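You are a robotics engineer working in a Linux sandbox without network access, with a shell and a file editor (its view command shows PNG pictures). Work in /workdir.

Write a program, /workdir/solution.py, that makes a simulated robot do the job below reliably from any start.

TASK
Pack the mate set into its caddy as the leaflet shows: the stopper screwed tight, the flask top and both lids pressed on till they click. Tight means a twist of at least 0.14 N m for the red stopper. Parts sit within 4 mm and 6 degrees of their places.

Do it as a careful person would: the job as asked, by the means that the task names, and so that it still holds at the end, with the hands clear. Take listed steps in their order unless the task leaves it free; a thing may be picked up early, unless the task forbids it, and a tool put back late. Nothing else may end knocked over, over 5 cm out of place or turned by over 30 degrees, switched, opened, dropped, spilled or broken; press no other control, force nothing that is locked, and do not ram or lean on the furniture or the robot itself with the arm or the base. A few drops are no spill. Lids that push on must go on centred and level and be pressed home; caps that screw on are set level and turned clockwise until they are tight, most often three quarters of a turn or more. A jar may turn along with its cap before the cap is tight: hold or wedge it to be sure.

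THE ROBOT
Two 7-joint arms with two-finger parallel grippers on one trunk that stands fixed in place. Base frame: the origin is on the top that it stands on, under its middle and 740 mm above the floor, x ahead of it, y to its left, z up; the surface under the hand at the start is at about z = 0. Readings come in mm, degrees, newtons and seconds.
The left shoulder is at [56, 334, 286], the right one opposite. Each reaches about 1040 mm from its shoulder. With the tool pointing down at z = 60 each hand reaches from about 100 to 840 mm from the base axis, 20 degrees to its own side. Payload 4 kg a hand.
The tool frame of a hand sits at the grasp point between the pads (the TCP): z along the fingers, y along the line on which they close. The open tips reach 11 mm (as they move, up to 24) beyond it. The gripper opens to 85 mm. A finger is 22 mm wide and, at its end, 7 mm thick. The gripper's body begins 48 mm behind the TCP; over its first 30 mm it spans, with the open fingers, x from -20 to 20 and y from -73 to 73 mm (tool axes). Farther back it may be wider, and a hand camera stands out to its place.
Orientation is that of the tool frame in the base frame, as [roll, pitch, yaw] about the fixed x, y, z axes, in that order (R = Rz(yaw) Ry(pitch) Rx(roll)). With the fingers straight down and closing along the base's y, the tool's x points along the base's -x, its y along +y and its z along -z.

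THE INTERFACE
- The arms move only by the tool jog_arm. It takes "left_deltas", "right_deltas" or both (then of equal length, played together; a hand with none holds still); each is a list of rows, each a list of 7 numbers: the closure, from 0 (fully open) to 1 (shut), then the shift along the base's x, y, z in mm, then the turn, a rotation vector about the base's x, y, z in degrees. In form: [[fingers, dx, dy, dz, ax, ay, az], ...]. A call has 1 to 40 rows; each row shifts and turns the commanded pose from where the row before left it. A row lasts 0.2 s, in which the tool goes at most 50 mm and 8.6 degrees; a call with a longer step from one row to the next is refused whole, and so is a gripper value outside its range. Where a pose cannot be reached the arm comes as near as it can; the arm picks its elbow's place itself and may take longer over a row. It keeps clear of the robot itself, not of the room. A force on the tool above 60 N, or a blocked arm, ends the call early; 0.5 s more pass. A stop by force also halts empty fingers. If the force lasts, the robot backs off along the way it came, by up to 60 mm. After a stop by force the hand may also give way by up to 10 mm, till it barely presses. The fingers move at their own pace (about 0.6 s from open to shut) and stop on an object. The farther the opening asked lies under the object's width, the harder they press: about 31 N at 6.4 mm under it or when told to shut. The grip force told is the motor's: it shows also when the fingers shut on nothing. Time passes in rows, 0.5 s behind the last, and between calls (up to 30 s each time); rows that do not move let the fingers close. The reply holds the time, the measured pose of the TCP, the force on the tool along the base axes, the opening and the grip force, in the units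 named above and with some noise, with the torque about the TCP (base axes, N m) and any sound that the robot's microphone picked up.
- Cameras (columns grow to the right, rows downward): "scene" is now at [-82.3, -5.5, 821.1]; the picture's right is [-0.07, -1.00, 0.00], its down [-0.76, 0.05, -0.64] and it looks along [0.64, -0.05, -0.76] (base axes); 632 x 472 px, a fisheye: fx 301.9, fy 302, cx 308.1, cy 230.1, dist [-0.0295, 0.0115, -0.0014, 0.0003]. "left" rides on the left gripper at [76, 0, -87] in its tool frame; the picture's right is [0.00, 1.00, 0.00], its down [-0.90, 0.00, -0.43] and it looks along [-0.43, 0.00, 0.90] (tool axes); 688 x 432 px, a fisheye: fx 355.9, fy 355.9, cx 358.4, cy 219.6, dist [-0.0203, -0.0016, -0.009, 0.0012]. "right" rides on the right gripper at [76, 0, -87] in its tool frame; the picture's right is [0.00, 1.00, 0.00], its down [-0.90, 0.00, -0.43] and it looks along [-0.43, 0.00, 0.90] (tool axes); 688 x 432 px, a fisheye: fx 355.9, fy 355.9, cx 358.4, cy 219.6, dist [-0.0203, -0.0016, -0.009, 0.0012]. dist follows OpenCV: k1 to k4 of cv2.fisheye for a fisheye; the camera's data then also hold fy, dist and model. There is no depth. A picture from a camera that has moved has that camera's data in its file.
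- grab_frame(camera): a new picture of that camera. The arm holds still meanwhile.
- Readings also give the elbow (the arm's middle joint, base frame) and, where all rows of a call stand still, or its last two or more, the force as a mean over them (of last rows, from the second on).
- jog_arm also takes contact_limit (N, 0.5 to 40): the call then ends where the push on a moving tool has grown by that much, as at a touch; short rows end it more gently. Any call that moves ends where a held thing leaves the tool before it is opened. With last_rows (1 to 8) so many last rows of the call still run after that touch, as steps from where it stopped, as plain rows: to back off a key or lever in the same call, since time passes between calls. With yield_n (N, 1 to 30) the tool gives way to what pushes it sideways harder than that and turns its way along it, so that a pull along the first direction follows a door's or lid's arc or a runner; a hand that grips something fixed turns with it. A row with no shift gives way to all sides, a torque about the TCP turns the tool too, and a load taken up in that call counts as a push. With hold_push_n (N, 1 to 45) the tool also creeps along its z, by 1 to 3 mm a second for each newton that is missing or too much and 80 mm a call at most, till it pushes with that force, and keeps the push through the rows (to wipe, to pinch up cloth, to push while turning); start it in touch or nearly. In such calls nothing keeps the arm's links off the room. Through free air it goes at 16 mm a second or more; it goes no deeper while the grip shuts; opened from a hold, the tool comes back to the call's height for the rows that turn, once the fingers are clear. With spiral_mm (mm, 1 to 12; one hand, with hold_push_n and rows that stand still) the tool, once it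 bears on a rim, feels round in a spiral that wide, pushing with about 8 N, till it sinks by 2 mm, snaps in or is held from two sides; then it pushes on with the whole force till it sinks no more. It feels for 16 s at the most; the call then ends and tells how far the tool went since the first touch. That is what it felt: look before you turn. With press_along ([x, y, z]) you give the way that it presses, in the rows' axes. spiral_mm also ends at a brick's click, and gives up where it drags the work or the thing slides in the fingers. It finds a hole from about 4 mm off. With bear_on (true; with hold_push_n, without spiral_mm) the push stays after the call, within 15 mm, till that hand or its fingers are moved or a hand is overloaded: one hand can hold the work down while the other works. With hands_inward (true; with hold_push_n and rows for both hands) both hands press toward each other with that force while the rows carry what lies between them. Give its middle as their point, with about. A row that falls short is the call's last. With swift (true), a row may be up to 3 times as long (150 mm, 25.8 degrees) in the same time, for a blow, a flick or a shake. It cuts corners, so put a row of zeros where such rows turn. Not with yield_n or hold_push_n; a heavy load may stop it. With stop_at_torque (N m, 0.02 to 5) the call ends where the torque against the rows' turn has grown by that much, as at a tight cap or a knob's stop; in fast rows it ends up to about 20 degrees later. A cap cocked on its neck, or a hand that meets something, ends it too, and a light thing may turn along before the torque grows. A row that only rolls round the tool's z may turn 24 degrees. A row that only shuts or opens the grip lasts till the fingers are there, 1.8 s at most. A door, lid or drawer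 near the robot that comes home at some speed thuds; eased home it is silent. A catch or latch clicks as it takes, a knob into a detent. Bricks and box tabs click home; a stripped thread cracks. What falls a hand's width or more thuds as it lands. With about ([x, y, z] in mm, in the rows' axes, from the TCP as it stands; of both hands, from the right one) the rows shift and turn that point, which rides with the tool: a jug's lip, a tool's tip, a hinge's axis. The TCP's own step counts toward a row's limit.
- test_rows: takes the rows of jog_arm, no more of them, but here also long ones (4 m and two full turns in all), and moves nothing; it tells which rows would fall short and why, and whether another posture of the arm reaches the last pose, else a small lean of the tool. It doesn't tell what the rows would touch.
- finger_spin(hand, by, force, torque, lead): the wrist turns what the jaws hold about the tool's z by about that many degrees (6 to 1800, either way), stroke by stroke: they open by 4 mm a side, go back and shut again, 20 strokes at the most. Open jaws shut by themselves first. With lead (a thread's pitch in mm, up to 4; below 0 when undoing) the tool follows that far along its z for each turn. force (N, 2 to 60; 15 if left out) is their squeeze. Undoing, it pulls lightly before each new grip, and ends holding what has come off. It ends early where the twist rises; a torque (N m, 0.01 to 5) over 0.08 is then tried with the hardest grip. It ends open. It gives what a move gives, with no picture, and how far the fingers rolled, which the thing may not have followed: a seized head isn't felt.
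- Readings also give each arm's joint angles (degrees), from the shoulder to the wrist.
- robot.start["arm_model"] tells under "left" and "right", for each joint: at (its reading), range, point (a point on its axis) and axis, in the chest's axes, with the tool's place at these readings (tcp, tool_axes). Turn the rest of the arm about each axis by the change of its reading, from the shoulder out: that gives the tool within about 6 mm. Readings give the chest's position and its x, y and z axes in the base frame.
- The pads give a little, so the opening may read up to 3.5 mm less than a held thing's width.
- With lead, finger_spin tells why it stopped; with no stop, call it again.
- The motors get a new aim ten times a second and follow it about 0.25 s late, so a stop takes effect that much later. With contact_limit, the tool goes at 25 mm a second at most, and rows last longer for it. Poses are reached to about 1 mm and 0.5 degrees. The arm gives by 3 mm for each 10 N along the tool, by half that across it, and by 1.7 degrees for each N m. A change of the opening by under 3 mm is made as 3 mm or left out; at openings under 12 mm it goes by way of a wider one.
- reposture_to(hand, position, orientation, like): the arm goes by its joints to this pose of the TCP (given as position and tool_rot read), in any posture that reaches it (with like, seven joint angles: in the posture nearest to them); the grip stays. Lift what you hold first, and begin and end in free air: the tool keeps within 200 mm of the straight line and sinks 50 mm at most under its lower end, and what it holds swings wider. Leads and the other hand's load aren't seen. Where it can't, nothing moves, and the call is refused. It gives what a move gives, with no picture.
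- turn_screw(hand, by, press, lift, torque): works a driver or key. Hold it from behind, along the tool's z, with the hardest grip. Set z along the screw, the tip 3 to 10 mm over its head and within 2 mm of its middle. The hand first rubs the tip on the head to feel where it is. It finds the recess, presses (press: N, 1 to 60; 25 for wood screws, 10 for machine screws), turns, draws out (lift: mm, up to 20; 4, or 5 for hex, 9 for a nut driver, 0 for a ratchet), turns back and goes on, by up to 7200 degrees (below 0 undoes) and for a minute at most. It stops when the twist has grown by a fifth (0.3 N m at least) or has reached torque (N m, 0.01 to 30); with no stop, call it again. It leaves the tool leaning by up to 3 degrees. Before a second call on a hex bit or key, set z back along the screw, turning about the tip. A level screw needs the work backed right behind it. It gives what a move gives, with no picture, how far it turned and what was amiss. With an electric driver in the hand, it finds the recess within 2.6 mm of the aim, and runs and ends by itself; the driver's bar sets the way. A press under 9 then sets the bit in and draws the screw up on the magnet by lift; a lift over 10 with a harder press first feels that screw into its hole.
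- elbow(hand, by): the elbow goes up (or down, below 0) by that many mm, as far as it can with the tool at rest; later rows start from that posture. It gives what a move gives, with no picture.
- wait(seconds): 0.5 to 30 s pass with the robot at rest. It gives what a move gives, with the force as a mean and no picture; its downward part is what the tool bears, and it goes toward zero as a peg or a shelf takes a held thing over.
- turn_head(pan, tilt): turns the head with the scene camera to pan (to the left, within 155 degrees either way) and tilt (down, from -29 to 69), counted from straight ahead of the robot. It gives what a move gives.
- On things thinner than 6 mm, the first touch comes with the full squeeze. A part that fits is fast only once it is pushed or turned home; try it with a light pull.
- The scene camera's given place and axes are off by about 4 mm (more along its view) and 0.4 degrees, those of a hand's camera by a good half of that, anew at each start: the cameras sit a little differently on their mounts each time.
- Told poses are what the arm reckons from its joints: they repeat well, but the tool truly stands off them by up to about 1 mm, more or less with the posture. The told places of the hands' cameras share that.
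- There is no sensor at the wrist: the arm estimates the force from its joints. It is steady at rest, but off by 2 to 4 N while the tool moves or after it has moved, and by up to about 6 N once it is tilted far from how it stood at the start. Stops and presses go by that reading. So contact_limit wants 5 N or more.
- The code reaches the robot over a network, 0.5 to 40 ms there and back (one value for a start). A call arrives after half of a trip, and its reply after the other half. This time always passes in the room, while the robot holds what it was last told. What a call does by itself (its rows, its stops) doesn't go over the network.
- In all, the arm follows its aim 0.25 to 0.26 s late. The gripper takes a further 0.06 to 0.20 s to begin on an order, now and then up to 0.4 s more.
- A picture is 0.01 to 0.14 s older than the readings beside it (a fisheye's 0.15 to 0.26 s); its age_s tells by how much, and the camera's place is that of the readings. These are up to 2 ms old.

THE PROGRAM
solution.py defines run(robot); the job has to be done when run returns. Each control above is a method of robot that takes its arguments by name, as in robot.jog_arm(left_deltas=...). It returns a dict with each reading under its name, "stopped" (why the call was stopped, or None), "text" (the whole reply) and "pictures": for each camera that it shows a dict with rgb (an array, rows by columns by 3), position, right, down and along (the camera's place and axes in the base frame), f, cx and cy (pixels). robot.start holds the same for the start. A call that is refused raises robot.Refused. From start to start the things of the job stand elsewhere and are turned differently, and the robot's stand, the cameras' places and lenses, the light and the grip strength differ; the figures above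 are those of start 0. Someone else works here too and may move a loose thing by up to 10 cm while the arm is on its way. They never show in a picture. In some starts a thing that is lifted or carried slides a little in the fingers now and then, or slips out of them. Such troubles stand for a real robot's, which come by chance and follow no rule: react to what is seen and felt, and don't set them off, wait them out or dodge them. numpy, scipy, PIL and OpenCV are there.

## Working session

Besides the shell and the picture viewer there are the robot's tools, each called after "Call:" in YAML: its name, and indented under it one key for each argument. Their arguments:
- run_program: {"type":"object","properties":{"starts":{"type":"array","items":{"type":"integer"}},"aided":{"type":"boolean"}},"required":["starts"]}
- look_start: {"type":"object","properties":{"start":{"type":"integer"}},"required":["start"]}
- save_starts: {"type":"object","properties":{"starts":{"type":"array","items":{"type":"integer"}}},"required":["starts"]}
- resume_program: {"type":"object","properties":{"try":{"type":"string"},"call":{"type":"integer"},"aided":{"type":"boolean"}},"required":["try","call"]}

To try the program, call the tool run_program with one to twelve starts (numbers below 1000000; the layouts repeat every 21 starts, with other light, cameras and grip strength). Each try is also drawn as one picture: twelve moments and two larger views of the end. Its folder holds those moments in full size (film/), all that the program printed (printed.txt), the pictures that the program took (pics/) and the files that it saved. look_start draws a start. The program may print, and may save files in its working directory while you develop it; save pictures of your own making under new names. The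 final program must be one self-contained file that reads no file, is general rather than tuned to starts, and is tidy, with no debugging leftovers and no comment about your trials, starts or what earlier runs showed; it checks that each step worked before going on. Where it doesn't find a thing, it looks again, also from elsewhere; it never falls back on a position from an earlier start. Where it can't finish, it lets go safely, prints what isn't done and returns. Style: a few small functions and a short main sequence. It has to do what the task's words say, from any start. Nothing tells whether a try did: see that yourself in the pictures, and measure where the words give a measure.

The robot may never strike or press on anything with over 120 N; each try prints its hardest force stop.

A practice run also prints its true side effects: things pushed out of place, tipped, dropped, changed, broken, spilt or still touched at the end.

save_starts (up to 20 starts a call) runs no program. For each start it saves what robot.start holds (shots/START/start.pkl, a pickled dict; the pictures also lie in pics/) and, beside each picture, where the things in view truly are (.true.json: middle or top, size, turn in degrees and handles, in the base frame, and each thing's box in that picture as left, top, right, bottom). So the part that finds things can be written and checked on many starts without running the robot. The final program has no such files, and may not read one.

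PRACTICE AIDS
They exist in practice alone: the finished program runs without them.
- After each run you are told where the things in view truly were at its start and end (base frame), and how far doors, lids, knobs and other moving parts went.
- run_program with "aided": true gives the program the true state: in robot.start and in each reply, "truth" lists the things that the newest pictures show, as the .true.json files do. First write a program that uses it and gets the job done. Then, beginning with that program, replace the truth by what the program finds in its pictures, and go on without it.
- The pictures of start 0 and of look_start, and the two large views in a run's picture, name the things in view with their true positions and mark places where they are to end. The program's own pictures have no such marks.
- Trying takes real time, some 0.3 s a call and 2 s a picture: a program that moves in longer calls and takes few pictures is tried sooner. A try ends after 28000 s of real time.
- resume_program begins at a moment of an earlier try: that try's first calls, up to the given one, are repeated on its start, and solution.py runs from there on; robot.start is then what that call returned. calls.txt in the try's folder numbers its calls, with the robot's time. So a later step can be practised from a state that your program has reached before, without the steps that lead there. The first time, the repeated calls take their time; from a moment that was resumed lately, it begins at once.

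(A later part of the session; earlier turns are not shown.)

```bash
cd /workdir && cat src/g_*.py
```

```text
# ---------------------------------------------------------------- moving an arm

POLE = [rod((0, 0, 0), (0, 0, 130), 50), rod((-15, 0, 100), (-40, 0, 760), 40), rod((-70, 0, 740), (-70, 0, 880), 80),
        Solid(pose((-300, 0, 450)), (280, 10, 450))]
REST = np.array([-60.0, -5, 0, 100, 0, 75])
LIMB_MARGIN, TRAVEL_MARGIN, LEAST_BEND = 12.0, 20.0, 14.0


class Setback(Exception):
    """A step didn't work, and may be tried afresh."""


def approach(heading, lean, roll, back):
    """Tool poses that point at the origin from so far back, leaning from upright towards a heading."""
    return turn(2, heading) @ turn(1, lean + 180) @ turn(2, roll) @ pose(-np.multiply.outer(back, UP))


def leg(a, b):
    """Postures close together from one to another."""
    return np.linspace(a, b, 3 + int(np.abs(b - a).sum() / 3))


class Arm(Linkage):
    def __init__(self, cell, side):
        super().__init__(cell.robot.start, side)
        self.cell, self.side, self.mount, self.balance = cell, side, CAMERA, Balance()
        self.closure, self.load, self.grip, self.gripped, self.chances = 0.0, None, None, 0.0, 0

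    def read(self, what):
        return np.array(self.cell.reply[f"{self.side}_{what}"], float)

    @property
    def joints(self):
        return self.read("joint angles")

    @property
    def at(self):
        return pose(self.read("position"), Rotation.from_euler("xyz", self.read("tool_rot"), degrees=True).as_matrix())

    @property
    def other(self):
        return next(arm for arm in self.cell.arms if arm is not self)

    def solids(self, joints=None):
        elbow, wrist, tool = self.frames(self.joints if joints is None else joints)
        return [rod(self.shoulder * (1, 1, 0), self.shoulder, 5, 55), rod(self.shoulder, elbow, 5, 70),
                rod(elbow, wrist, 5, 60), rod(wrist, apply(tool, [(0, 0, -150)])[0], 5, 45),
                Solid(tool @ pose((0, 0, -45)), (18, 68, 58), 5), Solid(tool @ pose((60, 0, -125)), (32, 44, 40), 8)]

    def balls(self):
        centres, radii, _ = self.limb_balls(self.joints)
        hand, column = hand_balls(self.read("width")), np.linspace(self.shoulder * (1, 1, 0), self.shoulder, 6)
        return np.c_[np.r_[centres, column, apply(self.at, hand[:, :3])], np.r_[radii, [48] * 6, hand[:, 3]]]

    def limb_room(self, joints, solids):
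        centres, radii, _ = self.limb_balls(joints)
        room = np.minimum(clearance(centres[..., 1:, :], radii[1:], solids),
                          clearance(centres[..., 12:, :], radii[12:], self.solids()[:1]))
        return np.minimum(room - LIMB_MARGIN, (centres[..., 0] + 260).min(-1))

    def hand_room(self, tools, balls, solids, table=0.0):
        return clearance(apply(tools, balls[:, :3]), balls[:, 3], solids + self.solids()[:1], table)

    def obstacles(self, *without):
        return self.cell.solids(*without) + POLE + self.other.solids()

    def room(self, joints):
        """The free air round the arm in each posture, and round its load even if that slides."""
        balls, solids, tools = hand_balls(self.read("width")), self.obstacles(), self.frames(joints)[2]
        room = np.minimum(self.limb_room(joints, solids) + LIMB_MARGIN / 2, self.hand_room(tools, balls, solids, BOARD))
        for holding in (tools, shifted(tools, -UP * 30)) if self.load else ():
            room = np.minimum(room, self.hand_room(holding, self.load.balls(self.grip), solids, BOARD))
        return room

    def postures(self, paths, solids):
        """For each path of tool poses, the handiest posture at each of its poses, and a cost (inf: none)."""
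        joints = self.solve(paths[:, None], TWISTS[:, None])
        slack, bent = self.slack(joints).min(-1), joints[..., 5].min(-1)
        smooth = np.abs(np.diff(joints, axis=-2, prepend=joints[..., :1, :])).max((-1, -2)) < 45
        usable = (slack > 6) & smooth & (bent > LEAST_BEND)
        room = np.full(slack.shape, -1.0)
        room[usable] = self.limb_room(joints[usable], solids).min(-1)
        effort = np.abs(joints[..., 0, :] - self.joints) @ (1, 1, 1, 1, 0.7, 0.7, 0.7)
        cost = (effort / 250 + np.abs(TWISTS) / 100 + shortfall(slack, 25) / 12 + shortfall(room, 35) / 15
                + shortfall(bent, 30) / 10 + shortfall(100, joints[..., 0, 0]) / 25)
        cost = np.where(room > 0, cost, np.inf)
        best = np.arange(len(paths)), cost.argmin(1)
        return joints[best], cost[best]

    def flaws(self, joints, ends):
        """A cost for each posture on a way between two ends: for passing close to things, and for tilting the load."""
        joints = np.r_[ends, joints]
        tools, room = self.frames(joints)[2], self.room(joints)
        from_ends = norm(tools[:, None, :3, 3] - tools[:2, :3, 3])
        wanted = np.minimum(TRAVEL_MARGIN, (room[:2] - 1.5 + 0.15 * from_ends).min(1))
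        tilts = angle((tools @ self.grip)[:, :3, 2], UP) if self.load else 0 * room
        oddness = np.c_[-joints[:, 1], -joints[:, 5], tools[:, 2, 3] / 10]
        usual = (oddness <= np.maximum((35, -LEAST_BEND, 60), oddness[:2].max(0) + 3)).all(1)
        cost = shortfall(room, wanted) + shortfall(tilts[:2].max() + 30, tilts) / 10
        return np.where(usual & (room >= np.minimum(wanted - 3, 8)), cost, np.inf)[2:]

    def overhead(self, ends):
        """Postures that hold the tool at various heights over the line between two ends."""
        plain = np.linspace(*ends, 5)
        tools = self.frames(plain)[2]
        chord = pose(np.linspace(tools[0, :3, 3], tools[-1, :3, 3], 5), tools[:, :3, :3])
        lifts = np.multiply.outer([0, 25, 50, 80, 120, 170, 230, 300], UP)
        found = self.solve(shifted(np.r_[tools, chord[1:-1]][:, None], lifts), np.r_[plain, plain[1:-1]][:, 2:3])
        return found[self.slack(found) > 3]

    def explore(self, ends):
        """The postures of some way between two ends, found by growing a tree of free moves from each."""
        def grow(tree, target):
            branch = min(tree, key=lambda branch: norm(branch[-1] - target))
            line = leg(branch[-1], target)
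            free = np.isfinite(np.r_[self.flaws(line, ends), np.inf]).argmin()
            if free == len(line) or free > 5:
                tree.append(branch + [line[-1 if free == len(line) else free - 3]])
            return free == len(line)

        dice, trees = np.random.default_rng(0), [[[end]] for end in ends]
        for _ in range(400):
            joints = trees[0][int(len(trees[0]) * dice.random() ** 0.5)][-1]
            stirs = dice.normal(0, 1, (20, 7)) * (70, 70, 70, 12, 12, 25, 15) * dice.uniform(0.3, 1.3)
            targets = self.solve(self.frames(joints)[2] @ nudge(stirs), joints[2] * 0.8 + stirs[:, 6])
            targets = targets[self.slack(targets) > 3]
            targets = targets[np.isfinite(self.flaws(targets, ends))]
            if len(targets):
                novelty = cKDTree([branch[-1] for branch in trees[0]]).query(targets)[0]
                grow(trees[0], targets[novelty.clip(0, 60).argmax()])
            if grow(trees[1], trees[0][-1][-1]):
                return np.array(trees[0][-1] + trees[1][-1][:-1])
            trees.reverse()
        return ends

    def shortest(self, ends, stops):
        """The shortest way between two ends, by some of the stops, that runs well clear; None if none is found."""
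        stops, checked = np.r_[ends, stops], set()
        spans, flaws = stops[:, None] - stops, self.flaws(stops, ends)
        efforts = 1.5 + np.abs(spans).max(-1) / 18 + (norm(spans) / 90) ** 2
        costs = efforts + np.maximum.outer(flaws, flaws)
        for _ in range(200):
            totals, onward = dijkstra(np.where(np.isfinite(costs), costs, 0), indices=1, return_predecessors=True)
            if not np.isfinite(totals[0]):
                break
            way = [0]
            while way[-1] != 1:
                way.append(onward[way[-1]])
            fresh = set(zip(way, way[1:])) - checked
            if not fresh:
                return stops[way]
            checked |= fresh
            for a, b in fresh:
                costs[a, b] = costs[b, a] = efforts[a, b] + self.flaws(leg(stops[a], stops[b]), ends).max()
        return None

    def route(self, goal):
        ends = np.array([self.joints, goal])
        way = self.shortest(ends, self.overhead(ends))
        return self.shortest(ends, self.explore(ends)) if way is None else way

    def hop(self, joints, tool):
        """Goes to a nearby posture by the joints or, where the robot won't, by rows along the same curve."""
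        try:
            self.do("reposture_to", hand=self.side, position=tool[:3, 3].tolist(), like=joints.tolist(),
                    orientation=Rotation.from_matrix(tool[:3, :3]).as_euler("xyz", degrees=True).tolist())
        except self.cell.robot.Refused:
            curve = np.r_[[self.at], self.frames(np.linspace(self.joints, joints, 36)[1:-1])[2], [tool]]
            self.jog([step_between(a, b) for a, b in zip(curve, curve[1:])] + [np.zeros(6)])
        if self.cell.reply["stopped"] or norm((self.at - tool)[:3, 3]) > 15 or np.abs(self.joints - joints).max() > 45:
            raise Setback(f"the {self.side} arm didn't get where it was sent")

    def travel(self, goal, tool=None):
        """Goes to a posture; False if there is no way."""
        way = self.route(goal)
        if way is None:
            return False
        stops = np.vstack([np.linspace(a, b, 2 + int(np.abs(b - a).max() / (50 if self.load else 70)))[1:]
                           for a, b in zip(way, way[1:])])
        for stop in stops[:-1]:
            self.hop(stop, self.frames(stop)[2])
        self.hop(goal, self.frames(goal)[2] if tool is None else tool)
        return True

    def go(self, paths, costs, keep_off=()):
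        """Goes to the start of the best of these paths, and tells which it is."""
        usable = np.flatnonzero(np.isfinite(costs))
        joints, effort = self.postures(paths[usable], self.obstacles() + list(keep_off))
        total = costs[usable] + effort
        total[np.isfinite(total)] += np.where(self.room(joints[np.isfinite(total), 0]) < 3, np.inf, 0)
        for _ in range(min(3, len(total))):
            best = total.argmin()
            if np.isfinite(total[best]) and self.travel(joints[best, 0], paths[usable[best], 0]):
                return usable[best]
            total += 4 * np.exp(-np.nan_to_num(norm(joints[:, 0] - joints[best, 0])) / 80)
            total[best] = np.inf
        raise Setback(f"the {self.side} arm finds no way")

    def park(self):
        if np.abs(self.joints[:6] - REST).max() > 12:
            self.travel(np.r_[REST, np.clip(self.joints[6], -150, 150)])

    def do(self, control, **arguments):
        reply = self.cell.reply = getattr(self.cell.robot, control)(**arguments)
        self.cell.snapped |= "snap" in str(reply.get("heard"))
        if self.load and self.read("width") < self.gripped / 2:
            part, self.load = self.load, None
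            part.place, part.lost = self.at @ self.grip, True
            raise Setback(f"the {part.name} slipped out of the fingers")
        return reply

    def jog(self, rows, **options):
        rows = [[self.closure, *map(float, row)] for row in rows]
        return self.do("jog_arm", **{f"{self.side}_deltas": rows}, **options)

    def slide(self, goal, step=20.0, **options):
        """Moves the tool straight to a pose."""
        whole = step_between(self.at, goal)
        count = int(min(38, 1 + max(norm(whole[:3]) / step, norm(whole[3:]) / 5)))
        return self.jog([whole / count] * count + [np.zeros(6)], **options)

    def feel(self, shift, force=8, step=4):
        """Moves the tool slowly until it touches; True if it did."""
        count = min(40, 1 + int(norm(shift) / step))
        return bool(self.jog([np.r_[shift / count, 0, 0, 0]] * count, contact_limit=force)["stopped"])

    def fingers(self, width):
        self.closure = float(np.clip(1 - width / OPEN, 0, 1))
        return self.jog([np.zeros(6)] * 3)

    def look(self):
        self.do("wait", seconds=0.5)
        picture, self.cell.last = self.cell.robot.grab_frame(camera=self.side)["pictures"][self.side], self
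        axes = Rotation.from_matrix(np.c_[picture["right"], picture["down"], picture["along"]]).as_matrix()
        tool = pose(self.read("position"), axes @ CAMERA[:3, :3].T)
        view = View(picture, tool @ self.mount, self.cell.robot_balls(), tool)
        view.gains = self.balance.gains(view, FLOOR_PLAN[self.cell.region()][::9])
        return view

    def look_at(self, target, distance, prefer, *without):
        """Looks at a point from a free spot about so far off; prefer gives a cost for camera poses."""
        heading, lean, roll, extra = grid(range(0, 360, 45), (3, 20, 35, 50), range(0, 360, 60), (0, 50, 120))
        tools = pose(target) @ approach(heading, lean, roll, distance + extra)
        cameras = tools @ self.mount
        sights = target + unit(cameras[:, None, :3, 3] - target) * np.arange(25, distance + 80, 12)[:, None]
        room = self.hand_room(tools, hand_balls(self.read("width")), self.obstacles(), BOARD)
        hidden = shortfall(clearance(sights, 0, self.obstacles(*without)), 15)
        costs = extra / 70 + lean / 40 + hidden / 5 + prefer(cameras)
        self.go(tools[:, None], np.where(room > TRAVEL_MARGIN, costs, np.inf))
        return self.look()
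```

```bash
cd /workdir && cat src/h_*.py
```

```text
# ---------------------------------------------------------------- knowing where things are

PRESENT, LIKELY, FOUND, CONVINCING = 0.45, 0.33, 0.45, 0.22
LOOK_ALIKES = (("leaflet",), ("caddy",), ("stopper",), ("green lid",), ("flask",), ("green tin",), ("gourd",),
               ("white lid", "white tin", "flask top"), ("brush",), ("straw",))
Seat = namedtuple("Seat", "host place entry onward", defaults=[0, 0])
Sighting = namedtuple("Sighting", "score place middle")
Measure = namedtuple("Measure", "merit place correction")
FIT_INTO = {"stopper": ("flask", 161, 4), "flask top": ("flask", 141, 42),
            "green lid": ("green tin", 91, 9), "white lid": ("white tin", 76, 9)}


class Missing(Setback):
    """A thing isn't where it was thought to be, and has to be looked for."""

    def __init__(self, thing):
        super().__init__(f"the {thing.name} isn't where it was")
        thing.lost, thing.missed = True, (*thing.missed, thing.middle)


class Cell:
    """The robot, and all that it knows about its table."""

    def __init__(self, robot):
        self.robot, self.reply, self.last = robot, robot.start, None
        self.arms = [Arm(self, "left"), Arm(self, "right")]
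        self.caddy, self.leaflet, self.cloth = Caddy(), Leaflet(), Cloth()
        self.parts = {part.name: part for part in make_parts()}
        self.clutter, self.table, self.bare = [Solid(pose(), (2000, 2000, 270))], None, None
        self.tried, self.spares, self.snapped, self.screwed = Counter(), {}, False, 0.0

    def things(self, *without):
        without += tuple(arm.load for arm in self.arms)
        return [thing for thing in (self.cloth, self.leaflet, self.caddy, *self.parts.values())
                if thing.place is not None and not thing.lost and thing not in without]

    def solids(self, *without):
        return self.clutter + [solid for thing in self.things(*without) for solid in thing.solids()]

    def robot_balls(self):
        return np.vstack([np.linspace((0, 0, 40, 52), (-35, 0, 640, 40), 14)] + [arm.balls() for arm in self.arms])

    def region(self, brim=0):
        """The cells of the floor plan within the arms' reach that lie on the table, or so far beyond its edge."""
        reached = np.min([norm(FLOOR_PLAN - arm.shoulder) for arm in self.arms], 0) < 1100
        return (self.table.distance(FLOOR_PLAN) < brim) & reached

    def around(self, thing, reach):
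        return self.region(60 * thing.thin) & (norm((FLOOR_PLAN - thing.middle)[..., :2]) < reach)

    def settle(self, thing, place):
        """Takes a new place for a thing; what is packed goes along with the caddy."""
        for part in self.parts.values():
            if thing is self.caddy and part.packed:
                part.place = place @ np.linalg.inv(thing.place) @ part.place
        thing.place, thing.lost = place, False


def seat_of(cell, part):
    """What takes a part, the pose in which it comes to rest there, and how far above that it goes in."""
    if part.name in Caddy.POCKETS:
        return Seat(cell.caddy, cell.caddy.place @ pose((*Caddy.POCKETS[part.name][:2], 12)), 34)
    host, height, entry = FIT_INTO[part.name]
    return Seat(cell.parts[host], cell.parts[host].place @ pose(UP * height), entry)


def measure_caddy(cell, views, host=None, hiding=()):
    """Measures the caddy, which is about where it was, and a part in it, as far as they show."""
    caddy, solids = cell.caddy, cell.solids(cell.caddy) + list(hiding)
    showing = [view for view in views if view.sees(apply(caddy.place, caddy.outline(None)[0]), solids).mean() > 0.12]
    if showing:
        place, share, _ = fit(caddy, caddy.place, showing, (3, 3, 1.5, 0.1, 0.1, 1.5), solids)
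        if share < PRESENT:
            raise Missing(caddy)
        cell.settle(caddy, place)
    if isinstance(host, Part):
        give = (1, 1, 0.7, 0.7, 0.7, 0) if showing else (2.5, 2.5, 1, 0.5, 0.5, 0)
        place, share, _ = fit(host, host.place, views, give, cell.solids(host) + list(hiding))
        host.place = place if share > PRESENT else host.place


def in_seat(cell, part):
    offset = np.linalg.inv(seat_of(cell, part).place) @ part.place
    x, y, z = apply(offset, [UP * part.height / 2])[0] - UP * part.height / 2
    return angle(offset[:3, 2], UP) < (2.8 if part.thin else 5.5) and np.hypot(x, y) < 3.3 and z < 4


def seen_at_seat(cell, part, views):
    """Whether the views show a part at its seat, if only askew; where it sits well, it counts as packed."""
    part.packed = False
    if norm((part.place - seat_of(cell, part).place)[:2, 3]) > 25:
        return False
    measure_caddy(cell, views)
    seat, solids = seat_of(cell, part).place, cell.solids(part)
    leans = [np.eye(4), *turn(2, np.arange(0, 360 * part.thin, 45)) @ turn(1, 3)]
    fits = [fit(part, seat @ lean, views, (1.5, 1.5, 2, 3, 3, 0), solids) for lean in leans]
    place, share, _ = max(fits, key=lambda found: found[1])
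    for view in views:
        view.mask([])
    if share < PRESENT or evidence(part, place[None], views)[0] < LIKELY:
        return False
    part.place = place
    part.packed = in_seat(cell, part)
    return True


def spots_over(region):
    return FLOOR_PLAN[::6, ::6][region[::6, ::6]] + UP * 30


def sweep(cell, spots, depth, views):
    """Adds views from above till each of the spots has been in sight about so many times."""
    kernel = np.exp(-(norm(spots[:, None] - spots) / 220) ** 2)
    kernel /= kernel.sum(1).max(initial=1)
    hope = np.ones(len(spots))

    def need():
        sights = np.zeros(len(spots))
        for view in views:
            view.mask([thing for thing in [cell.leaflet] if thing.place is not None])
            sights += view.look_up(0, view.project(spots))[1] * np.minimum(1, 500 / norm(view.local(spots))) ** 2
        return np.minimum(shortfall(sights, depth), 1) * hope

    def cost(cameras):
        x, y, z = np.moveaxis(apply(np.linalg.inv(cameras), spots), -1, 0)
        covered = ((np.abs(x) < 1.1 * z) & (np.abs(y + 0.22 * z) < 0.38 * z) & (z < 600)) @ wanted
        repeats = sum(shortfall(norm((cameras - view.place)[:, :3, 3]), 150) for view in views)
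        return repeats / 75 - 3 * covered / (covered.max() + 1e-6)

    for arm in sorted((arm for arm in cell.arms if not arm.load), key=lambda arm: arm is not cell.last):
        own = norm(spots - arm.shoulder) < (np.inf if arm.other.load else norm(spots - arm.other.shoulder) + 60)
        for _ in range(8):
            wanted = need()
            worth = own * (kernel @ wanted)
            if not (worth > 0.22).any():
                break
            best = np.argmax(np.where(worth > 0.22, worth - norm(spots - arm.at[:3, 3]) / 1200, -9))
            hope *= 1 - 0.5 * kernel[best] / kernel[best].max()
            arm.other.park()
            with suppress(Setback):
                views.append(arm.look_at(spots[best], 310, cost))


def sightings(thing, views, region, known):
    """Where a thing may be, with doubts about places in which it was missed."""
    places, scores = search(thing, views, region, known)
    middles = apply(places, [UP * thing.height / 2])
    scores *= 0.75 ** (norm(middles - np.reshape(thing.missed, (-1, 3))) < 35).sum(1)
    return [Sighting(*sighting) for sighting in zip(scores, places, middles[:, 0])]


def locate(cell, things, region, views):
    """Places things so that look-alikes score best together; gives the least score, and all likely spots."""
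    def merit(choice):
        clashes = sum(norm(a.middle - b.middle) < 45 for a, b in combinations(choice, 2))
        return sum(sighting.score for sighting in choice) - clashes

    least, spots = 1.0, []
    for names in LOOK_ALIKES:
        group = [thing for thing in things if thing.name in names]
        known = [thing for thing in cell.things(*things) if not (thing.packed and cell.caddy in things)]
        found = [sightings(thing, views, region, known) for thing in group]
        for thing, best, rivals in zip(group, max(product(*found), key=merit), found):
            cell.settle(thing, best.place)
            spots += [rival.middle for rival in rivals if rival.score > best.score - 0.12 and isinstance(thing, Part)]
            least, things = min(least, best.score), [other for other in things if other is not thing]
    return least, spots


def find(cell, things, region, views):
    """Locates things, and once more after further looks at where they may be; gives the least score."""
    least, spots = locate(cell, things, region, views)
    count = len(views)
    for spot in sorted(spots, key=lambda spot: spot[1] * np.sign(cell.last.shoulder[1]), reverse=True):
        sweep(cell, spot[None], 2.6, views)
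    return locate(cell, things, region, views)[0] if len(views) > count else least


def find_anywhere(cell, things, views):
    """Looks all over the table, and finds on it the cloth and these things."""
    sweep(cell, spots_over(cell.region() & (cell.leaflet.solids()[1].distance(FLOOR_PLAN) > 0)), 2.0, views)
    cell.cloth, cell.spares = find_cloth(cell.table.distance(FLOOR_PLAN) < 0, views), {}
    find(cell, things, cell.region(), views)


def find_stand(cell):
    """A box round the block in which the straw and the brush stand."""
    straw, brush = (cell.parts[name].place[:3, 3] * (1, 1, 0) for name in ("straw", "brush"))
    heading = np.degrees(np.arctan2(*(straw - brush)[1::-1]))
    return [Solid(pose((straw + brush) / 2) @ turn(2, heading), (52, 14, 38))] if norm(straw - brush) < 80 else []


def look_from_head(cell):
    cell.robot.turn_head(pan=0, tilt=58)
    cell.robot.wait(seconds=0.5)
    picture = cell.robot.grab_frame(camera="scene")["pictures"]["scene"]
    axes = np.c_[picture["right"], picture["down"], picture["along"]]
    view = View(picture, pose(picture["position"], axes), cell.robot_balls())
    view.gains = Balance().gains(view, FLOOR_PLAN[norm(FLOOR_PLAN - (330, 0, 0)) < 330][::9])
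    return view


def survey(cell):
    """Finds the table, and on it the cloth, the leaflet, the caddy and every part."""
    for arm in cell.arms:
        arm.slide(shifted(arm.at, UP * shortfall(arm.at[2, 3], 325)), 30)
    for arm in cell.arms:
        arm.park()
    views = [look_from_head(cell)]
    cell.table = find_table(views[0])
    region = cell.region()
    sweep(cell, spots_over(region), 1.3, views)
    locate(cell, [cell.leaflet], region, views)
    find_anywhere(cell, [cell.leaflet, cell.caddy, *cell.parts.values()], views)
    for view in views:
        view.mask(cell.things())
    cell.clutter, cell.bare = find_stand(cell), inset(paint_plan("table", region, 0, views) > 0.4)


def identify(cell, thing, views, mount_give=0.0):
    """Measures a thing in close views, at its last place or near it; gives the camera's correction."""
    def measured(guess):
        place, share, correction = fit(thing, guess, views, give, cell.solids(thing), mount_give=mount_give)
        return Measure(share * score(thing, place[None], views, tops)[0], place, correction)

    others, give = cell.things(thing), np.array([5, 5, 0.7, 0.1, 0.1, 3])
    tops, guesses = relief(others), [*search(thing, views, cell.around(thing, 140), others)[0][:3], thing.place]
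    if isinstance(thing, Part):
        flip, give = pose(UP * thing.height) @ turn(1, 180), np.array([5, 5, 5, 10, 10, 10])
        guesses += [guess @ flip for guess in (guesses[0], thing.place)
                    if isinstance(thing, Cup) or 60 < angle(guess[:3, 2], UP) < 120]
    best = max(map(measured, guesses), key=lambda measure: measure.merit)
    for stir in np.random.default_rng(0).normal(0, 2.5, (6, 6)) * (give > 2):
        other = measured(about(apply(best.place, [UP * thing.height / 2])[0], nudge(stir)) @ best.place)
        best = other if other.merit > 1.04 * best.merit else best
    if best.merit < CONVINCING:
        raise Missing(thing)
    cell.settle(thing, best.place)
    return best.correction


def find_again(cell, thing):
    """Looks for a lost thing near its last place; if it isn't there, for all loose things all over the table."""
    views, near = [], cell.around(thing, 260)
    for arm in cell.arms:
        if not arm.load:
            arm.fingers(OPEN)
    sweep(cell, spots_over(near), 2.0, views)
    if find(cell, [thing], near, views) < FOUND:
        thing.lost = True
        loose = [other for other in cell.things() if isinstance(other, Part) and not other.packed]
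        find_anywhere(cell, [thing, *loose], views)
    cell.clutter = cell.clutter or find_stand(cell)


def look_round(arm, thing, count):
    """Close views of a thing, from different sides and with the hand turned different ways."""
    distance, views = 150 if thing is arm.cell.caddy else 70 + thing.height / 2, []

    def from_elsewhere(cameras):
        apart = [angle(cameras[:, :3, 3] - thing.middle, view.place[:3, 3] - thing.middle) for view in views]
        turned = [angle(cameras[:, :3, 0], view.place[:3, 0]) for view in views]
        return shortfall(np.min(apart, 0), 40) / 6 + (count > 2) * shortfall(np.min(turned, 0), 80) / 20 if views else 0

    arm.other.park()
    arm.fingers(OPEN)
    for _ in range(count):
        views.append(arm.look_at(thing.middle, distance, from_elsewhere, thing))
    return views


def inspect(arm, part):
    """Measures a part from two sides, and gives the views."""
    for _ in range(2):
        target, views = part.middle, look_round(arm, part, 2)
        if seen_at_seat(arm.cell, part, views) and (part.packed or part.thin):
            break
        identify(arm.cell, part, views)
        part.packed = in_seat(arm.cell, part)
        if norm(part.middle - target) < 45:
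            break
    return views


def calibrate(arm):
    """Learns how the hand's camera truly sits, from views of the caddy."""
    views = look_round(arm, arm.cell.caddy, 3)
    arm.mount = arm.mount @ identify(arm.cell, arm.cell.caddy, views, mount_give=(2, 2, 2, 0.3, 0.3, 0.3))
```

```bash
cd /workdir && cat src/i_*.py
```

```text
# ---------------------------------------------------------------- choosing grasps

SPINS, BACKING = turn(2, np.arange(0, 360, 15)), np.array([[0], [25], [50], [75]])
LEAST_EFFORT, EASY, AWKWARD, HOPELESS = 0.6, 7.5, 11.0, 40.0
Grasp = namedtuple("Grasp", "cost tool width kind play", defaults=[18])


def foot_in_sight(part, tool, width):
    """The share of a held part's foot ring that the hand's camera sees."""
    camera, hand, ring = tool @ CAMERA, hand_balls(width), circle(part.profile[0, 0], 5)[0]
    local = apply(np.linalg.inv(camera), ring)
    seen = part.shows(ring, camera[:3, 3]) & (np.abs(local[:, 1]) < 0.62 * local[:, 2])
    return np.mean(seen & unblocked(local, np.c_[apply(np.linalg.inv(CAMERA), hand[:, :3]), hand[:, 3]]))


def holds(part, bands, depths, leans):
    """Ways to shut the fingers across a part between pairs of heights, in its own frame."""
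    for low, high in bands:
        width = 2 * part.radius_at((low + high) / 2 + 1)
        tip, hand = tip_reach(width), hand_balls(width + 2)
        heights = np.linspace(low + 5, high - 3, 3 + int((high - low) / 18))
        height, depth, lean, roll = grid(heights, depths, leans, (0, 180))
        tools = pose(np.outer(height, UP)) @ approach(0, lean, roll, tip - depth)
        line = apply(np.linalg.inv(tools), np.outer(np.linspace(low, high, 90), UP))
        on_pads = (np.abs(line[..., 0]) < 10.5) & (np.abs(line[..., 2] - tip + 19) < 18.5)
        contact = on_pads.mean(1) * (high - low)
        deepest = np.where(on_pads, tip - line[..., 2], 0).max(1)
        gaps = part.gap(apply(tools, hand[:, :3])) - hand[:, 3]
        cost = 14 / (contact + 1) + shortfall(deepest, 12) / 5 + shortfall(gaps[:, hand[:, 2] < -45].min(1), 8) / 4
        usable = (contact > 6) & (deepest > width / 7) & (gaps.min(1) > 0.4) & ((lean > 0) | (roll == 0))
        for k in np.flatnonzero(usable):
            yield Grasp(cost[k], tools[k], width, (part.name, lean[k], roll[k])), height[k], lean[k]


def grasps(part, leans=(0, 12, 25, 37, 50, 62, 75, 88, 105, 125, 145)):
    """Ways to hold a part so that it can be carried and seated, the best first."""
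    heaviness = np.sin(np.radians(max(angle(part.place[:3, 2], UP), 10))) * part.radius / 500
    found = [grasp._replace(cost=grasp.cost + lean / 35 + abs(height - part.height / 2) * heaviness
                            + (4 + 11 * part.thin) * shortfall(foot_in_sight(part, grasp.tool, grasp.width), 0.3))
             for grasp, height, lean in holds(part, part.bands, (-3, 0.5) * part.thin + (4, 10, 17), leans)]
    return sorted(found, key=lambda grasp: grasp.cost)


def nips(part):
    """Ways to take a part only to drag it: by any straight stretch of it, end to end, or a lid by its wall."""
    sides = zip(part.profile, part.profile[1:])
    stretches = [(low, high) for (r0, low), (r1, high) in sides if abs(r1 - r0) < 1 and high - low > 9]
    found = [grasp for grasp, _, _ in holds(part, stretches, (3, 7, 11), (50, 70, 90, 110, 130, 150, 165, 180))]
    for roll in (90, 270) if part.height < OPEN - 20 else ():
        tool = approach(0, 90, roll, tip_reach(part.height) + part.profile[[0, -1], 0].min() - 16)
        found.append(Grasp(1.0, shifted(tool, UP * part.height / 2), part.height, (part.name, 90, roll)))
    for lean, roll in product((155, 180, 205), (0, 180)) if isinstance(part, Lid) else ():
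        tool = shifted(approach(0, lean, roll, tip_reach(part.wall)), (0, part.radius - part.wall / 2, 5.5))
        found.append(Grasp(1.0, tool, part.wall, (part.name, lean, roll)))
    found = [grasp._replace(tool=turn(2, spin) @ grasp.tool, play=12) for grasp in found for spin in (0, 5, 10)]
    return sorted(found, key=lambda grasp: grasp.cost)


def room_cost(room):
    return np.where(room > 1, shortfall(room, 12) / 3, np.inf)


def backed(tools, distance):
    return tools @ pose(-UP * distance)


def raised(tools, heights):
    return shifted(tools[:, None], np.outer(heights, UP))


def pick_paths(arm, part, grasp, solids, place=None):
    """Paths (before, at and over the part, where it is or in another place) for each way round it, and their costs."""
    place = part.place if place is None else place
    tools, table = place @ SPINS @ grasp.tool, np.clip(part.lowest(place), 0, BOARD) - 2 * part.thin
    opened = arm.hand_room(backed(tools[:, None], BACKING), hand_balls(grasp.width + grasp.play), solids, table)
    shut = arm.hand_room(raised(tools, (0, 25, 50)), hand_balls(grasp.width), solids, table)
    paths = np.stack([backed(tools, 75), tools, shifted(tools, UP * 50)], 1)
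    return paths, room_cost(np.minimum(opened.min(1), shut.min(1)))


def put_paths(arm, part, grip, width, seat, solids):
    """Paths (over the seat, at it and away from it) for each way round it, and their costs."""
    tools = seat.place @ SPINS @ np.linalg.inv(grip)
    heights = seat.entry + np.arange(50, 250, 20)
    load = part.balls(np.eye(4))
    clear = clearance(apply(shifted(seat.place, np.outer(heights, UP)), load[:, :3]), load[:, 3], solids) > 45
    over = heights[clear.argmax()]
    shut = arm.hand_room(raised(tools, np.linspace(0, over, 6)), hand_balls(width), solids, -2 * part.thin)
    opened = arm.hand_room(backed(tools[:, None], BACKING), hand_balls(width + 12), solids, -2 * part.thin)
    paths = np.stack([shifted(tools, UP * over), tools, backed(tools, 75)], 1)
    return paths, room_cost(np.minimum(opened.min(1), shut.min(1)))


def least_cost(arm, paths, costs, solids):
    usable = np.isfinite(costs)
    return (costs[usable] + arm.postures(paths[usable], solids)[1]).min() if usable.any() else np.inf


def put_cost(arm, part, grip, width, seat, solids):
    return least_cost(arm, *put_paths(arm, part, grip, width, seat, solids), solids) + seat.onward


def best_move(cell, part, seats, arms, ready, least):
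    """The arm, grasp and seat by which a part is moved most easily, and the cost; None unless it is under least.

    Without seats, the part is only to be nipped and dragged.
    """
    best, solids = None, cell.solids(part) + POLE
    onward = min((LEAST_EFFORT + seat.onward for seat in seats), default=0)
    around = {arm: solids + arm.other.solids(np.r_[REST, 0]) for arm in arms}
    for grasp, arm in product(grasps(part) if seats else nips(part), arms):
        cost = grasp.cost + 1.2 * cell.tried[arm, grasp.kind] + 0.8 * cell.tried[arm, part] + 1.8 * (ready is arm.other)
        if cost + LEAST_EFFORT + onward >= least:
            continue
        cost += least_cost(arm, *pick_paths(arm, part, grasp, around[arm]), around[arm])
        if not seats and cost < least:
            best, least = (arm, grasp, None), cost
        for seat in seats:
            if cost + LEAST_EFFORT + seat.onward < least:
                total = cost + put_cost(arm, part, np.linalg.inv(grasp.tool), grasp.width, seat, around[arm])
                best, least = ((arm, grasp, seat), total) if total < least else (best, least)
    return best, least


def spare_spots(cell, part, solids):
    """Spots on the bare table with room for a part, handy for an arm and for the caddy."""
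    spots = FLOOR_PLAN[cell.bare > 25 + part.height / 3]
    spots = spots[clearance(spots[:, None] + UP * 30, part.height / 4, solids, -100) > 50]
    reaches = np.array([norm(spots - arm.shoulder) for arm in cell.arms])
    ease = np.abs(reaches - 580).min(0) + norm(spots - cell.caddy.middle) / 2
    for _ in range(7):
        if np.isfinite(ease).any():
            spot = spots[ease.argmin()]
            ease[norm(spots - spot) < 130] = np.inf
            yield spot


def spare_poses(cell, part, spot, solids):
    """Poses in which a part may be let go at a spot: those from which it stands, and those in which it lies."""
    def tilted(heading, tilt):
        place = pose(spot) @ turn(2, heading) @ turn(1, tilt) @ pose(-UP * part.height / 2)
        return shifted(place, -UP * part.lowest(place))

    headings = [np.degrees(np.arctan2(*(arm.shoulder - spot)[1::-1])) for arm in cell.arms]
    if angle(part.place[:3, 2], UP) > 120:
        headings += [headings[0] - 90, headings[0] + 180, headings[1] + 90]
    headings = [heading for heading in headings
                if clearance(apply(pose(spot) @ turn(2, heading), [(120, 0, 60)]), 0, solids, -100) > 50]
    standing = [] if part.thin else [pose(spot)] + [tilted(heading, -tip) for heading in headings for tip in part.tips]
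    return standing, [tilted(heading, part.fallen) for heading in headings]


def spare_seats(cell, part):
    """The spare places that a part has not been in yet, each with the cost of going on from there to its seat."""
    def onward(place):
        least = AWKWARD
        for cost, arm, grasp in finishes:
            if cost + LEAST_EFFORT < least:
                least = min(least, cost + least_cost(arm, *pick_paths(arm, part, grasp, solids, place), solids))
        return least

    if not cell.spares.get(part):
        own, solids = seat_of(cell, part), cell.solids(part) + POLE
        finishes = [(grasp.cost + put_cost(arm, part, np.linalg.inv(grasp.tool), grasp.width, own, solids), arm, grasp)
                    for grasp, arm in product(grasps(part), cell.arms)]
        seats = []
        for spot in spare_spots(cell, part, solids):
            standing, lying = spare_poses(cell, part, spot, solids)
            costs = [onward(place) for place in standing[:1]] * len(standing) + [onward(place) for place in lying]
            seats += [Seat(None, place, 0, cost) for place, cost in zip(standing + lying, costs)]
        cell.spares[part] = sorted(seats, key=lambda seat: seat.onward)
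    return cell.spares[part]


def unease(cell, part, spots):
    """How awkward a part is to get at in each of the spots: for want of room, or for being too near or too far."""
    room = clearance(spots[:, None], 60, cell.solids(part) + POLE, -200)
    reaches = np.array([norm((spots - arm.shoulder)[:, :2]) for arm in cell.arms])
    return shortfall(room, 60) + shortfall(reaches.min(0), 300) + shortfall(560, reaches.min(0))


def plan_move(cell, part, arms, ready=None):
    """The best move to a part's seat or, where that is awkward, to a place from which it will be easier."""
    best, least = best_move(cell, part, [seat_of(cell, part)], arms, ready, HOPELESS)
    if least > EASY:
        detours = cell.tried["detour", part]
        dragging = AWKWARD + 3 * detours + shortfall(unease(cell, part, part.middle[None])[0], 250) / 25
        for seats, extra in ((spare_seats(cell, part), 0.5 * detours), ([], dragging)):
            other, cost = best_move(cell, part, seats, arms, ready, least - extra)
            best, least = (other, cost + extra) if other else (best, least)
    return best


def plan_drag(arm, part, grip):
    """The tool's poses between which a nipped part is best dragged; a short one may be lifted over its neighbours."""
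    heading, length, lift = grid(range(0, 360, 15), (0, 40, 70, 100), (0, 60) if part.height < 60 else (0,))
    pulls, solids = turn(2, heading)[:, :3, 0] * length[:, None], arm.obstacles(part)
    heights = 12 + np.outer(lift, (1, 1, 1, 1, 1, 1, 0))
    tools = shifted(arm.at, heights[..., None] * UP + pulls[:, None] * np.r_[np.linspace(0, 1, 6), 1][:, None])
    joints, ends = arm.solve(tools, arm.joints[2]), part.middle + pulls
    room = arm.hand_room(tools, np.r_[hand_balls(arm.read("width") + 12), part.balls(grip)], solids, -100)
    room = np.minimum(room, arm.limb_room(np.nan_to_num(joints), solids))
    usable = (room.min(1) > min(5, room[0, 0] - 1)) & (arm.slack(joints).min(1) > 2)
    risk = lift + 3 * shortfall(room[:, -1], 20) + 2 * shortfall(-arm.cell.table.distance(ends), 150)
    costs = unease(arm.cell, part, ends) + risk + 100 * (length == 0) - length / 10
    return tools[np.where(usable, costs, np.inf).argmin(), ::5]
```

```bash
cd /workdir && cat src/j_*.py
```

```text
# ---------------------------------------------------------------- the steps

TRIES, PRESS = 8, 49.0
ORDER = ("flask", "stopper", "flask top", "white tin", "green tin", "green lid", "white lid", "gourd", "straw", "brush")


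def pinched(part, grip, width):
    """Whether a part in this grip has a stretch between the pads that is as wide as the opening."""
    heights = np.linspace(0, part.height, 200)
    x, _, z = apply(grip, np.outer(heights, UP)).T
    between = (np.abs(x) < 11) & (np.abs(z - tip_reach(width) + 18) < 20)
    return 2 * part.radius_at(heights[between]).max(initial=0) > width - 2.5


def measure_grip(arm, view, grasped):
    """Finds the load between the fingers, as it was grasped unless it has clearly slid; gives the share met."""
    def measured(start, give):
        place, share, _ = fit(part, view.tool @ start, [view], give, arm.cell.solids(), view.tool)
        return np.linalg.inv(view.tool) @ place, share

    part = arm.load
    arm.grip, met = measured(grasped, (1.5, 0.4, 1, 0.4, 2, 0))
    best = met + 0.02
    for slid in np.arange(-5.2, min(55, 0.6 * part.height), 5.2):
        grip, share = measured(pose(-slid * view.tool[2, :3]) @ grasped, (2, 0.5, 3, 0.5, 3, 0))
        merit = share - 0.005 * norm((grip - grasped)[:3] @ (0, 0, part.height / 2, 1))
        if merit > best and pinched(part, grip, arm.read("width")):
            arm.grip, met, best = grip, share, merit
    return met


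def reach_for(arm, part, grasp, views, keep_off=()):
    """Shuts the fingers on a part, after a last look at it."""
    cell = arm.cell
    arm.fingers(min(OPEN, grasp.width + grasp.play))
    paths, costs = pick_paths(arm, part, grasp, arm.obstacles(part) + list(keep_off))
    tool = np.linalg.inv(part.place) @ paths[arm.go(paths, costs, keep_off), 1]
    views = [*views, arm.look()]
    if part.packed:
        measure_caddy(cell, views)
    give = (1, 1, 0.7, 0.7, 0.7, 0) if part.packed else (3, 3, 3, 5, 5, 5)
    place, share, _ = fit(part, part.place, views, give, cell.solids(part))
    if share < PRESENT:
        raise Setback(f"the {part.name} isn't where it was")
    cell.settle(part, place)
    arm.slide(backed(place @ tool, 50))
    arm.slide(place @ tool, 8, contact_limit=12)
    if norm((arm.at - place @ tool)[:3, 3]) > 5:
        raise Setback(f"the hand met something on its way to the {part.name}")
    arm.fingers(0)
    if abs(arm.read("width") - grasp.width) > 4:
        raise Setback(f"the fingers close askew on the {part.name}") if arm.read("width") > 1 else Missing(part)


def pick(arm, part, grasp, views):
    arm.cell.tried[arm, grasp.kind] += 1
    reach_for(arm, part, grasp, views)
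    grip = np.linalg.inv(arm.at) @ part.place
    touch = np.linalg.inv(grasp.tool)[:3, 3] @ grip[:3, 2]
    squared = upright(grip[:3, 3] - touch * grip[:3, 2], grip[:3, 2] * (1, 0, 1)) @ pose(UP * touch)
    squared[1, 3] = 0
    arm.load, arm.grip, arm.gripped, part.packed = part, squared, arm.read("width"), False
    arm.cell.snapped, arm.cell.screwed, part.hunches = False, 0.0, part.askew(seat_of(arm.cell, part).place)
    arm.slide(shifted(arm.at, UP * 50), 12)
    if measure_grip(arm, arm.look(), squared) < PRESENT or norm((arm.grip - squared)[:3, 3]) > 15:
        arm.feel(-UP * 55, 6)
        let_go(arm)
        raise Setback(f"the {part.name} has slid in the fingers")


def drag(arm, part, grasp, views):
    """Nips a part that lies where no sound grip can be had, and drags it to a better place."""
    arm.cell.tried[arm, grasp.kind] += 1
    reach_for(arm, part, grasp, views)
    grip = np.linalg.inv(arm.at) @ part.place
    lifted, moved = plan_drag(arm, part, grip)
    arm.slide(lifted, 6)
    arm.slide(moved, 8, contact_limit=10)
    arm.feel(-UP * (part.lowest(arm.at @ grip) + 4), 6)
    part.place = arm.at @ grip
    let_go(arm)


def over(arm, seat, gap):
    """The tool's pose, turned as little as may be, with which the load hangs so far over a seat."""
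    tools = shifted(seat.place, UP * (seat.entry + gap)) @ turn(2, np.arange(0, 360, 0.5)) @ np.linalg.inv(arm.grip)
    return tools[np.argmax((tools[:, :3, :3] * arm.at[:3, :3]).sum((1, 2)))]


def line_up(arm):
    """Brings the load just over its seat, looking at both on the way down."""
    cell, part, views, grasped = arm.cell, arm.load, [], arm.grip
    for gap in (35, 8):
        arm.slide(over(arm, seat_of(cell, part), gap), 15)
        views.append(arm.look())
        if measure_grip(arm, views[-1], grasped) < PRESENT:
            raise Setback(f"the {part.name} has shifted in the fingers")
        measure_caddy(cell, views, seat_of(cell, part).host, part.solids(views[-1].tool @ arm.grip))
    arm.slide(over(arm, seat_of(cell, part), 3), 15)


def lower(arm, seat):
    """Lets the load down into its seat, feeling round for the way in if it lands on the rim; True if it is in."""
    def short():
        return (arm.at @ arm.grip)[2, 3] - seat.place[2, 3]

    allowed = min(seat.entry - 1, 5 + 5 * (seat.host is arm.cell.caddy))
    arm.feel(-UP * (short() + 18))
    if short() > allowed:
        measure_grip(arm, arm.look(), arm.grip)
    if short() > allowed:
        arm.jog([np.zeros(6)] * 3, hold_push_n=10, spiral_mm=5, press_along=[0, 0, -1])
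        arm.feel(-UP * (short() + 4))
    return short() <= allowed


def let_go(arm):
    part, arm.load = arm.load, None
    if part:
        part.place = arm.at @ arm.grip
    arm.fingers(min(OPEN, arm.read("width") + 12))
    arm.slide(backed(arm.at, 75), 15)


def carrying_cost(arm, seat):
    return put_cost(arm, arm.load, arm.grip, arm.gripped, seat, arm.obstacles())


def carry(arm, seat):
    arm.go(*put_paths(arm, arm.load, arm.grip, arm.gripped, seat, arm.obstacles()))


def set_aside(arm):
    """Sets the load down in the handiest spare place on the bare table, or else where it was taken from."""
    cell, part = arm.cell, arm.load
    seats = [*spare_seats(cell, part), Seat(None, part.place, 0, HOPELESS)]
    seat = min(seats, key=lambda seat: carrying_cost(arm, seat))
    cell.spares[part] = [other for other in seats[:-1] if other is not seat]
    carry(arm, seat)
    measure_grip(arm, arm.look(), arm.grip)
    arm.slide(over(arm, seat, 20), 15)
    arm.feel(-UP * 45, 6)
    let_go(arm)


def insert(arm):
    """Puts the load into its own seat, and sees that it sits there."""
    cell, part = arm.cell, arm.load
    arm.chances -= 1
    carry(arm, seat_of(cell, part))
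    line_up(arm)
    if not lower(arm, seat_of(cell, part)):
        raise Setback(f"the {part.name} doesn't go in")
    let_go(arm)
    if not (seen_at_seat(cell, part, [arm.look()]) and part.packed):
        raise Setback(f"the {part.name} doesn't seem to sit right")


def put(arm):
    """Puts the load into its seat while there is a chance of that, else aside."""
    arm.other.park()
    if arm.chances and np.isfinite(carrying_cost(arm, seat_of(arm.cell, arm.load))):
        insert(arm)
    else:
        set_aside(arm)


def move(cell, part):
    """Takes a part a step nearer to its seat, with the arm that suits best."""
    choice, seen = plan_move(cell, part, cell.arms), {}
    arm = choice[0] if choice else min(cell.arms, key=lambda arm: norm(arm.shoulder - part.middle))
    while arm not in seen:
        cell.tried[arm, part] += 1
        seen[arm] = inspect(arm, part)
        if part.packed:
            return
        choice = plan_move(cell, part, [arm] if len(seen) > 1 else cell.arms, arm)
        if not choice:
            raise Setback(f"no grasp brings the {part.name} to its place")
        arm, grasp, seat = choice
    cell.tried["detour", part] += not (seat and seat.host)
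    if seat:
        arm.chances = 3 if seat.host else 0
        pick(arm, part, grasp, seen[arm])
        put(arm)
    else:
        drag(arm, part, grasp, seen[arm])


def top_paths(arm, part, width, depth, leans, solids):
    """Paths down on to a part's top, for finger tips that go so deep, and their costs."""
    heading, lean, roll = grid(range(0, 360, 30), leans, range(0, 360, 30))
    wanted = (lean > 0) | (heading == 0)
    top = apply(part.place, [UP * part.height])[0]
    tools = shifted(approach(heading, lean, roll, tip_reach(width) - depth)[wanted], top)
    paths = np.stack([shifted(tools, UP * 60), tools], 1)
    return paths, room_cost(arm.hand_room(paths, hand_balls(width), solids).min(1)) + lean[wanted] / 10


def press(cell, part):
    """Presses a cap home with the shut fingers, till it clicks."""
    def paths_for(arm):
        return top_paths(arm, part, 0, 0, (0, 10, 20), cell.solids(part, seat_of(cell, part).host) + POLE)

    def effort(arm):
        return least_cost(arm, *paths_for(arm), cell.solids() + POLE) - 2 * (arm is cell.last)

    arm = min(cell.arms, key=effort)
    arm.other.park()
    arm.fingers(0)
    paths, costs = paths_for(arm)
    arm.slide(shifted(paths[arm.go(paths, costs), 1], UP * 8))
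    free, push = arm.read("wrist_force")[2], 0.0
    arm.feel(-UP * 18, step=1)
    for _ in range(14):
        missing = (PRESS / 2 if cell.snapped else PRESS) - push
        if missing < 0:
            break
        arm.jog([(0, 0, -min(4, (missing + 5) * 0.4), 0, 0, 0)] + [np.zeros(6)] * 3)
        push = arm.read("wrist_force")[2] - free
    arm.slide(shifted(arm.at, UP * 75))
    cell.tried["press", part] += push > PRESS
    if not cell.snapped and cell.tried["press", part] < 3:
        part.packed = False
        raise Setback(f"the {part.name} didn't click")


def plan_screwing(cell):
    """Which arm turns the stopper, the room that it takes, and the grasp by which the other holds the flask."""
    flask, stopper = cell.parts["flask"], cell.parts["stopper"]
    best, least = None, np.inf
    for turner, holder in (cell.arms, cell.arms[::-1]):
        solids = cell.solids(flask, stopper) + POLE
        paths, costs = top_paths(turner, stopper, 44, 13, (0,), solids)
        joints, effort = turner.postures(paths, solids)
        way = np.argmin(costs + effort + np.abs(joints[:, 1, 6]) / 200)
        if not np.isfinite(effort[way]):
            continue
        busy = turner.solids(joints[way, 1]) + [rod(*apply(paths[way, 1], [(0, 0, -45), (0, 0, -180)]), 100)]
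        for grasp in grasps(flask, (55, 65, 75, 88)):
            holding = pick_paths(holder, flask, grasp, solids + busy)
            cost = effort[way] + least_cost(holder, *holding, solids + busy) + cell.tried[holder, grasp.kind]
            best, least = ((turner, busy, grasp), cost) if cost < least else (best, least)
    return best


def tighten(arm):
    """Turns the stopper till it is tight; backs it out again if it jams too soon."""
    cell = arm.cell
    arm.fingers(0)
    for _ in range(4):
        reply = arm.do("finger_spin", hand=arm.side, by=1300, force=25, torque=0.3, lead=4)
        cell.screwed += abs(reply["fingers rolled"])
        if "torque asked" in str(reply["stopped"]):
            if cell.screwed > 500:
                return True
            arm.do("finger_spin", hand=arm.side, by=-cell.screwed - 30, force=40, lead=-4)
            cell.screwed = 0.0
            break
    return False


def screw(cell):
    """Holds the flask with one hand and screws the stopper tight with the other."""
    flask, stopper = cell.parts["flask"], cell.parts["stopper"]
    choice = plan_screwing(cell)
    if not choice:
        raise Setback("the flask can't be held while the stopper is turned")
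    turner, busy, grasp = choice
    cell.tried[turner.other, grasp.kind] += 1
    turner.park()
    reach_for(turner.other, flask, grasp, [], busy)
    turner.fingers(60)
    paths, costs = top_paths(turner, stopper, 35, 13, (0,), turner.obstacles(stopper))
    tool, before = paths[turner.go(paths, costs), 1], stopper.middle
    stopper.place, share, _ = fit(stopper, stopper.place, [turner.look()], (3, 3, 0.7, 1, 1, 0), cell.solids(stopper))
    if share < PRESENT:
        stopper.packed = False
        raise Setback("the stopper isn't on the flask")
    turner.slide(shifted(tool, stopper.middle - before), 10, contact_limit=12)
    stopper.packed = tighten(turner)
    let_go(turner)
    turner.park()
    let_go(turner.other)
    if not stopper.packed:
        raise Setback("the stopper didn't get tight")
    stopper.place = flask.place @ pose(UP * 152)


def recover(cell):
    """Draws the hands back after a setback, and looks for what is lost."""
    for arm in cell.arms:
        if arm.load:
            arm.slide(shifted(arm.at, UP * min(50, shortfall(arm.load.lowest(arm.at @ arm.grip), 230))), 12)
        elif arm.room(arm.joints) < TRAVEL_MARGIN:
            let_go(arm)
    for thing in (cell.caddy, *cell.parts.values()):
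        if thing.lost:
            find_again(cell, thing)


def pack(cell, part):
    """Brings a part to its seat and makes it fast there."""
    for arm in cell.arms:
        if arm.load:
            put(arm)
    for _ in range(4):
        if not part.packed:
            move(cell, part)
    if not part.packed:
        raise Setback(f"the {part.name} gets no nearer to its place")
    if part.name == "stopper":
        screw(cell)
    elif part.name in FIT_INTO:
        press(cell, part)


def persist(cell, step, *arguments):
    """Does a step, afresh after each setback; False if it never works."""
    for _ in range(TRIES):
        try:
            step(*arguments)
            return True
        except (Setback, cell.robot.Refused) as setback:
            print("Setback:", setback)
            with suppress(Setback, cell.robot.Refused):
                recover(cell)
    return False


def retire(arm):
    """Lets go of any load where it can't fall, and takes the hand out of the way."""
    if arm.load and not persist(arm.cell, set_aside, arm) and arm.load:
        arm.feel(-UP * 150)
        arm.feel(-UP * 150)
        let_go(arm)
    arm.park()


def run(robot):
    cell, order = Cell(robot), list(ORDER)
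    ready = persist(cell, survey, cell) and all(persist(cell, calibrate, arm) for arm in cell.arms)
    while ready and order and persist(cell, pack, cell, cell.parts[order[0]]):
        order.pop(0)
    for arm in cell.arms:
        with suppress(Setback, robot.Refused):
            retire(arm)
    print("Not done: " + ", ".join(order) if order else "The mate set is packed.")
```

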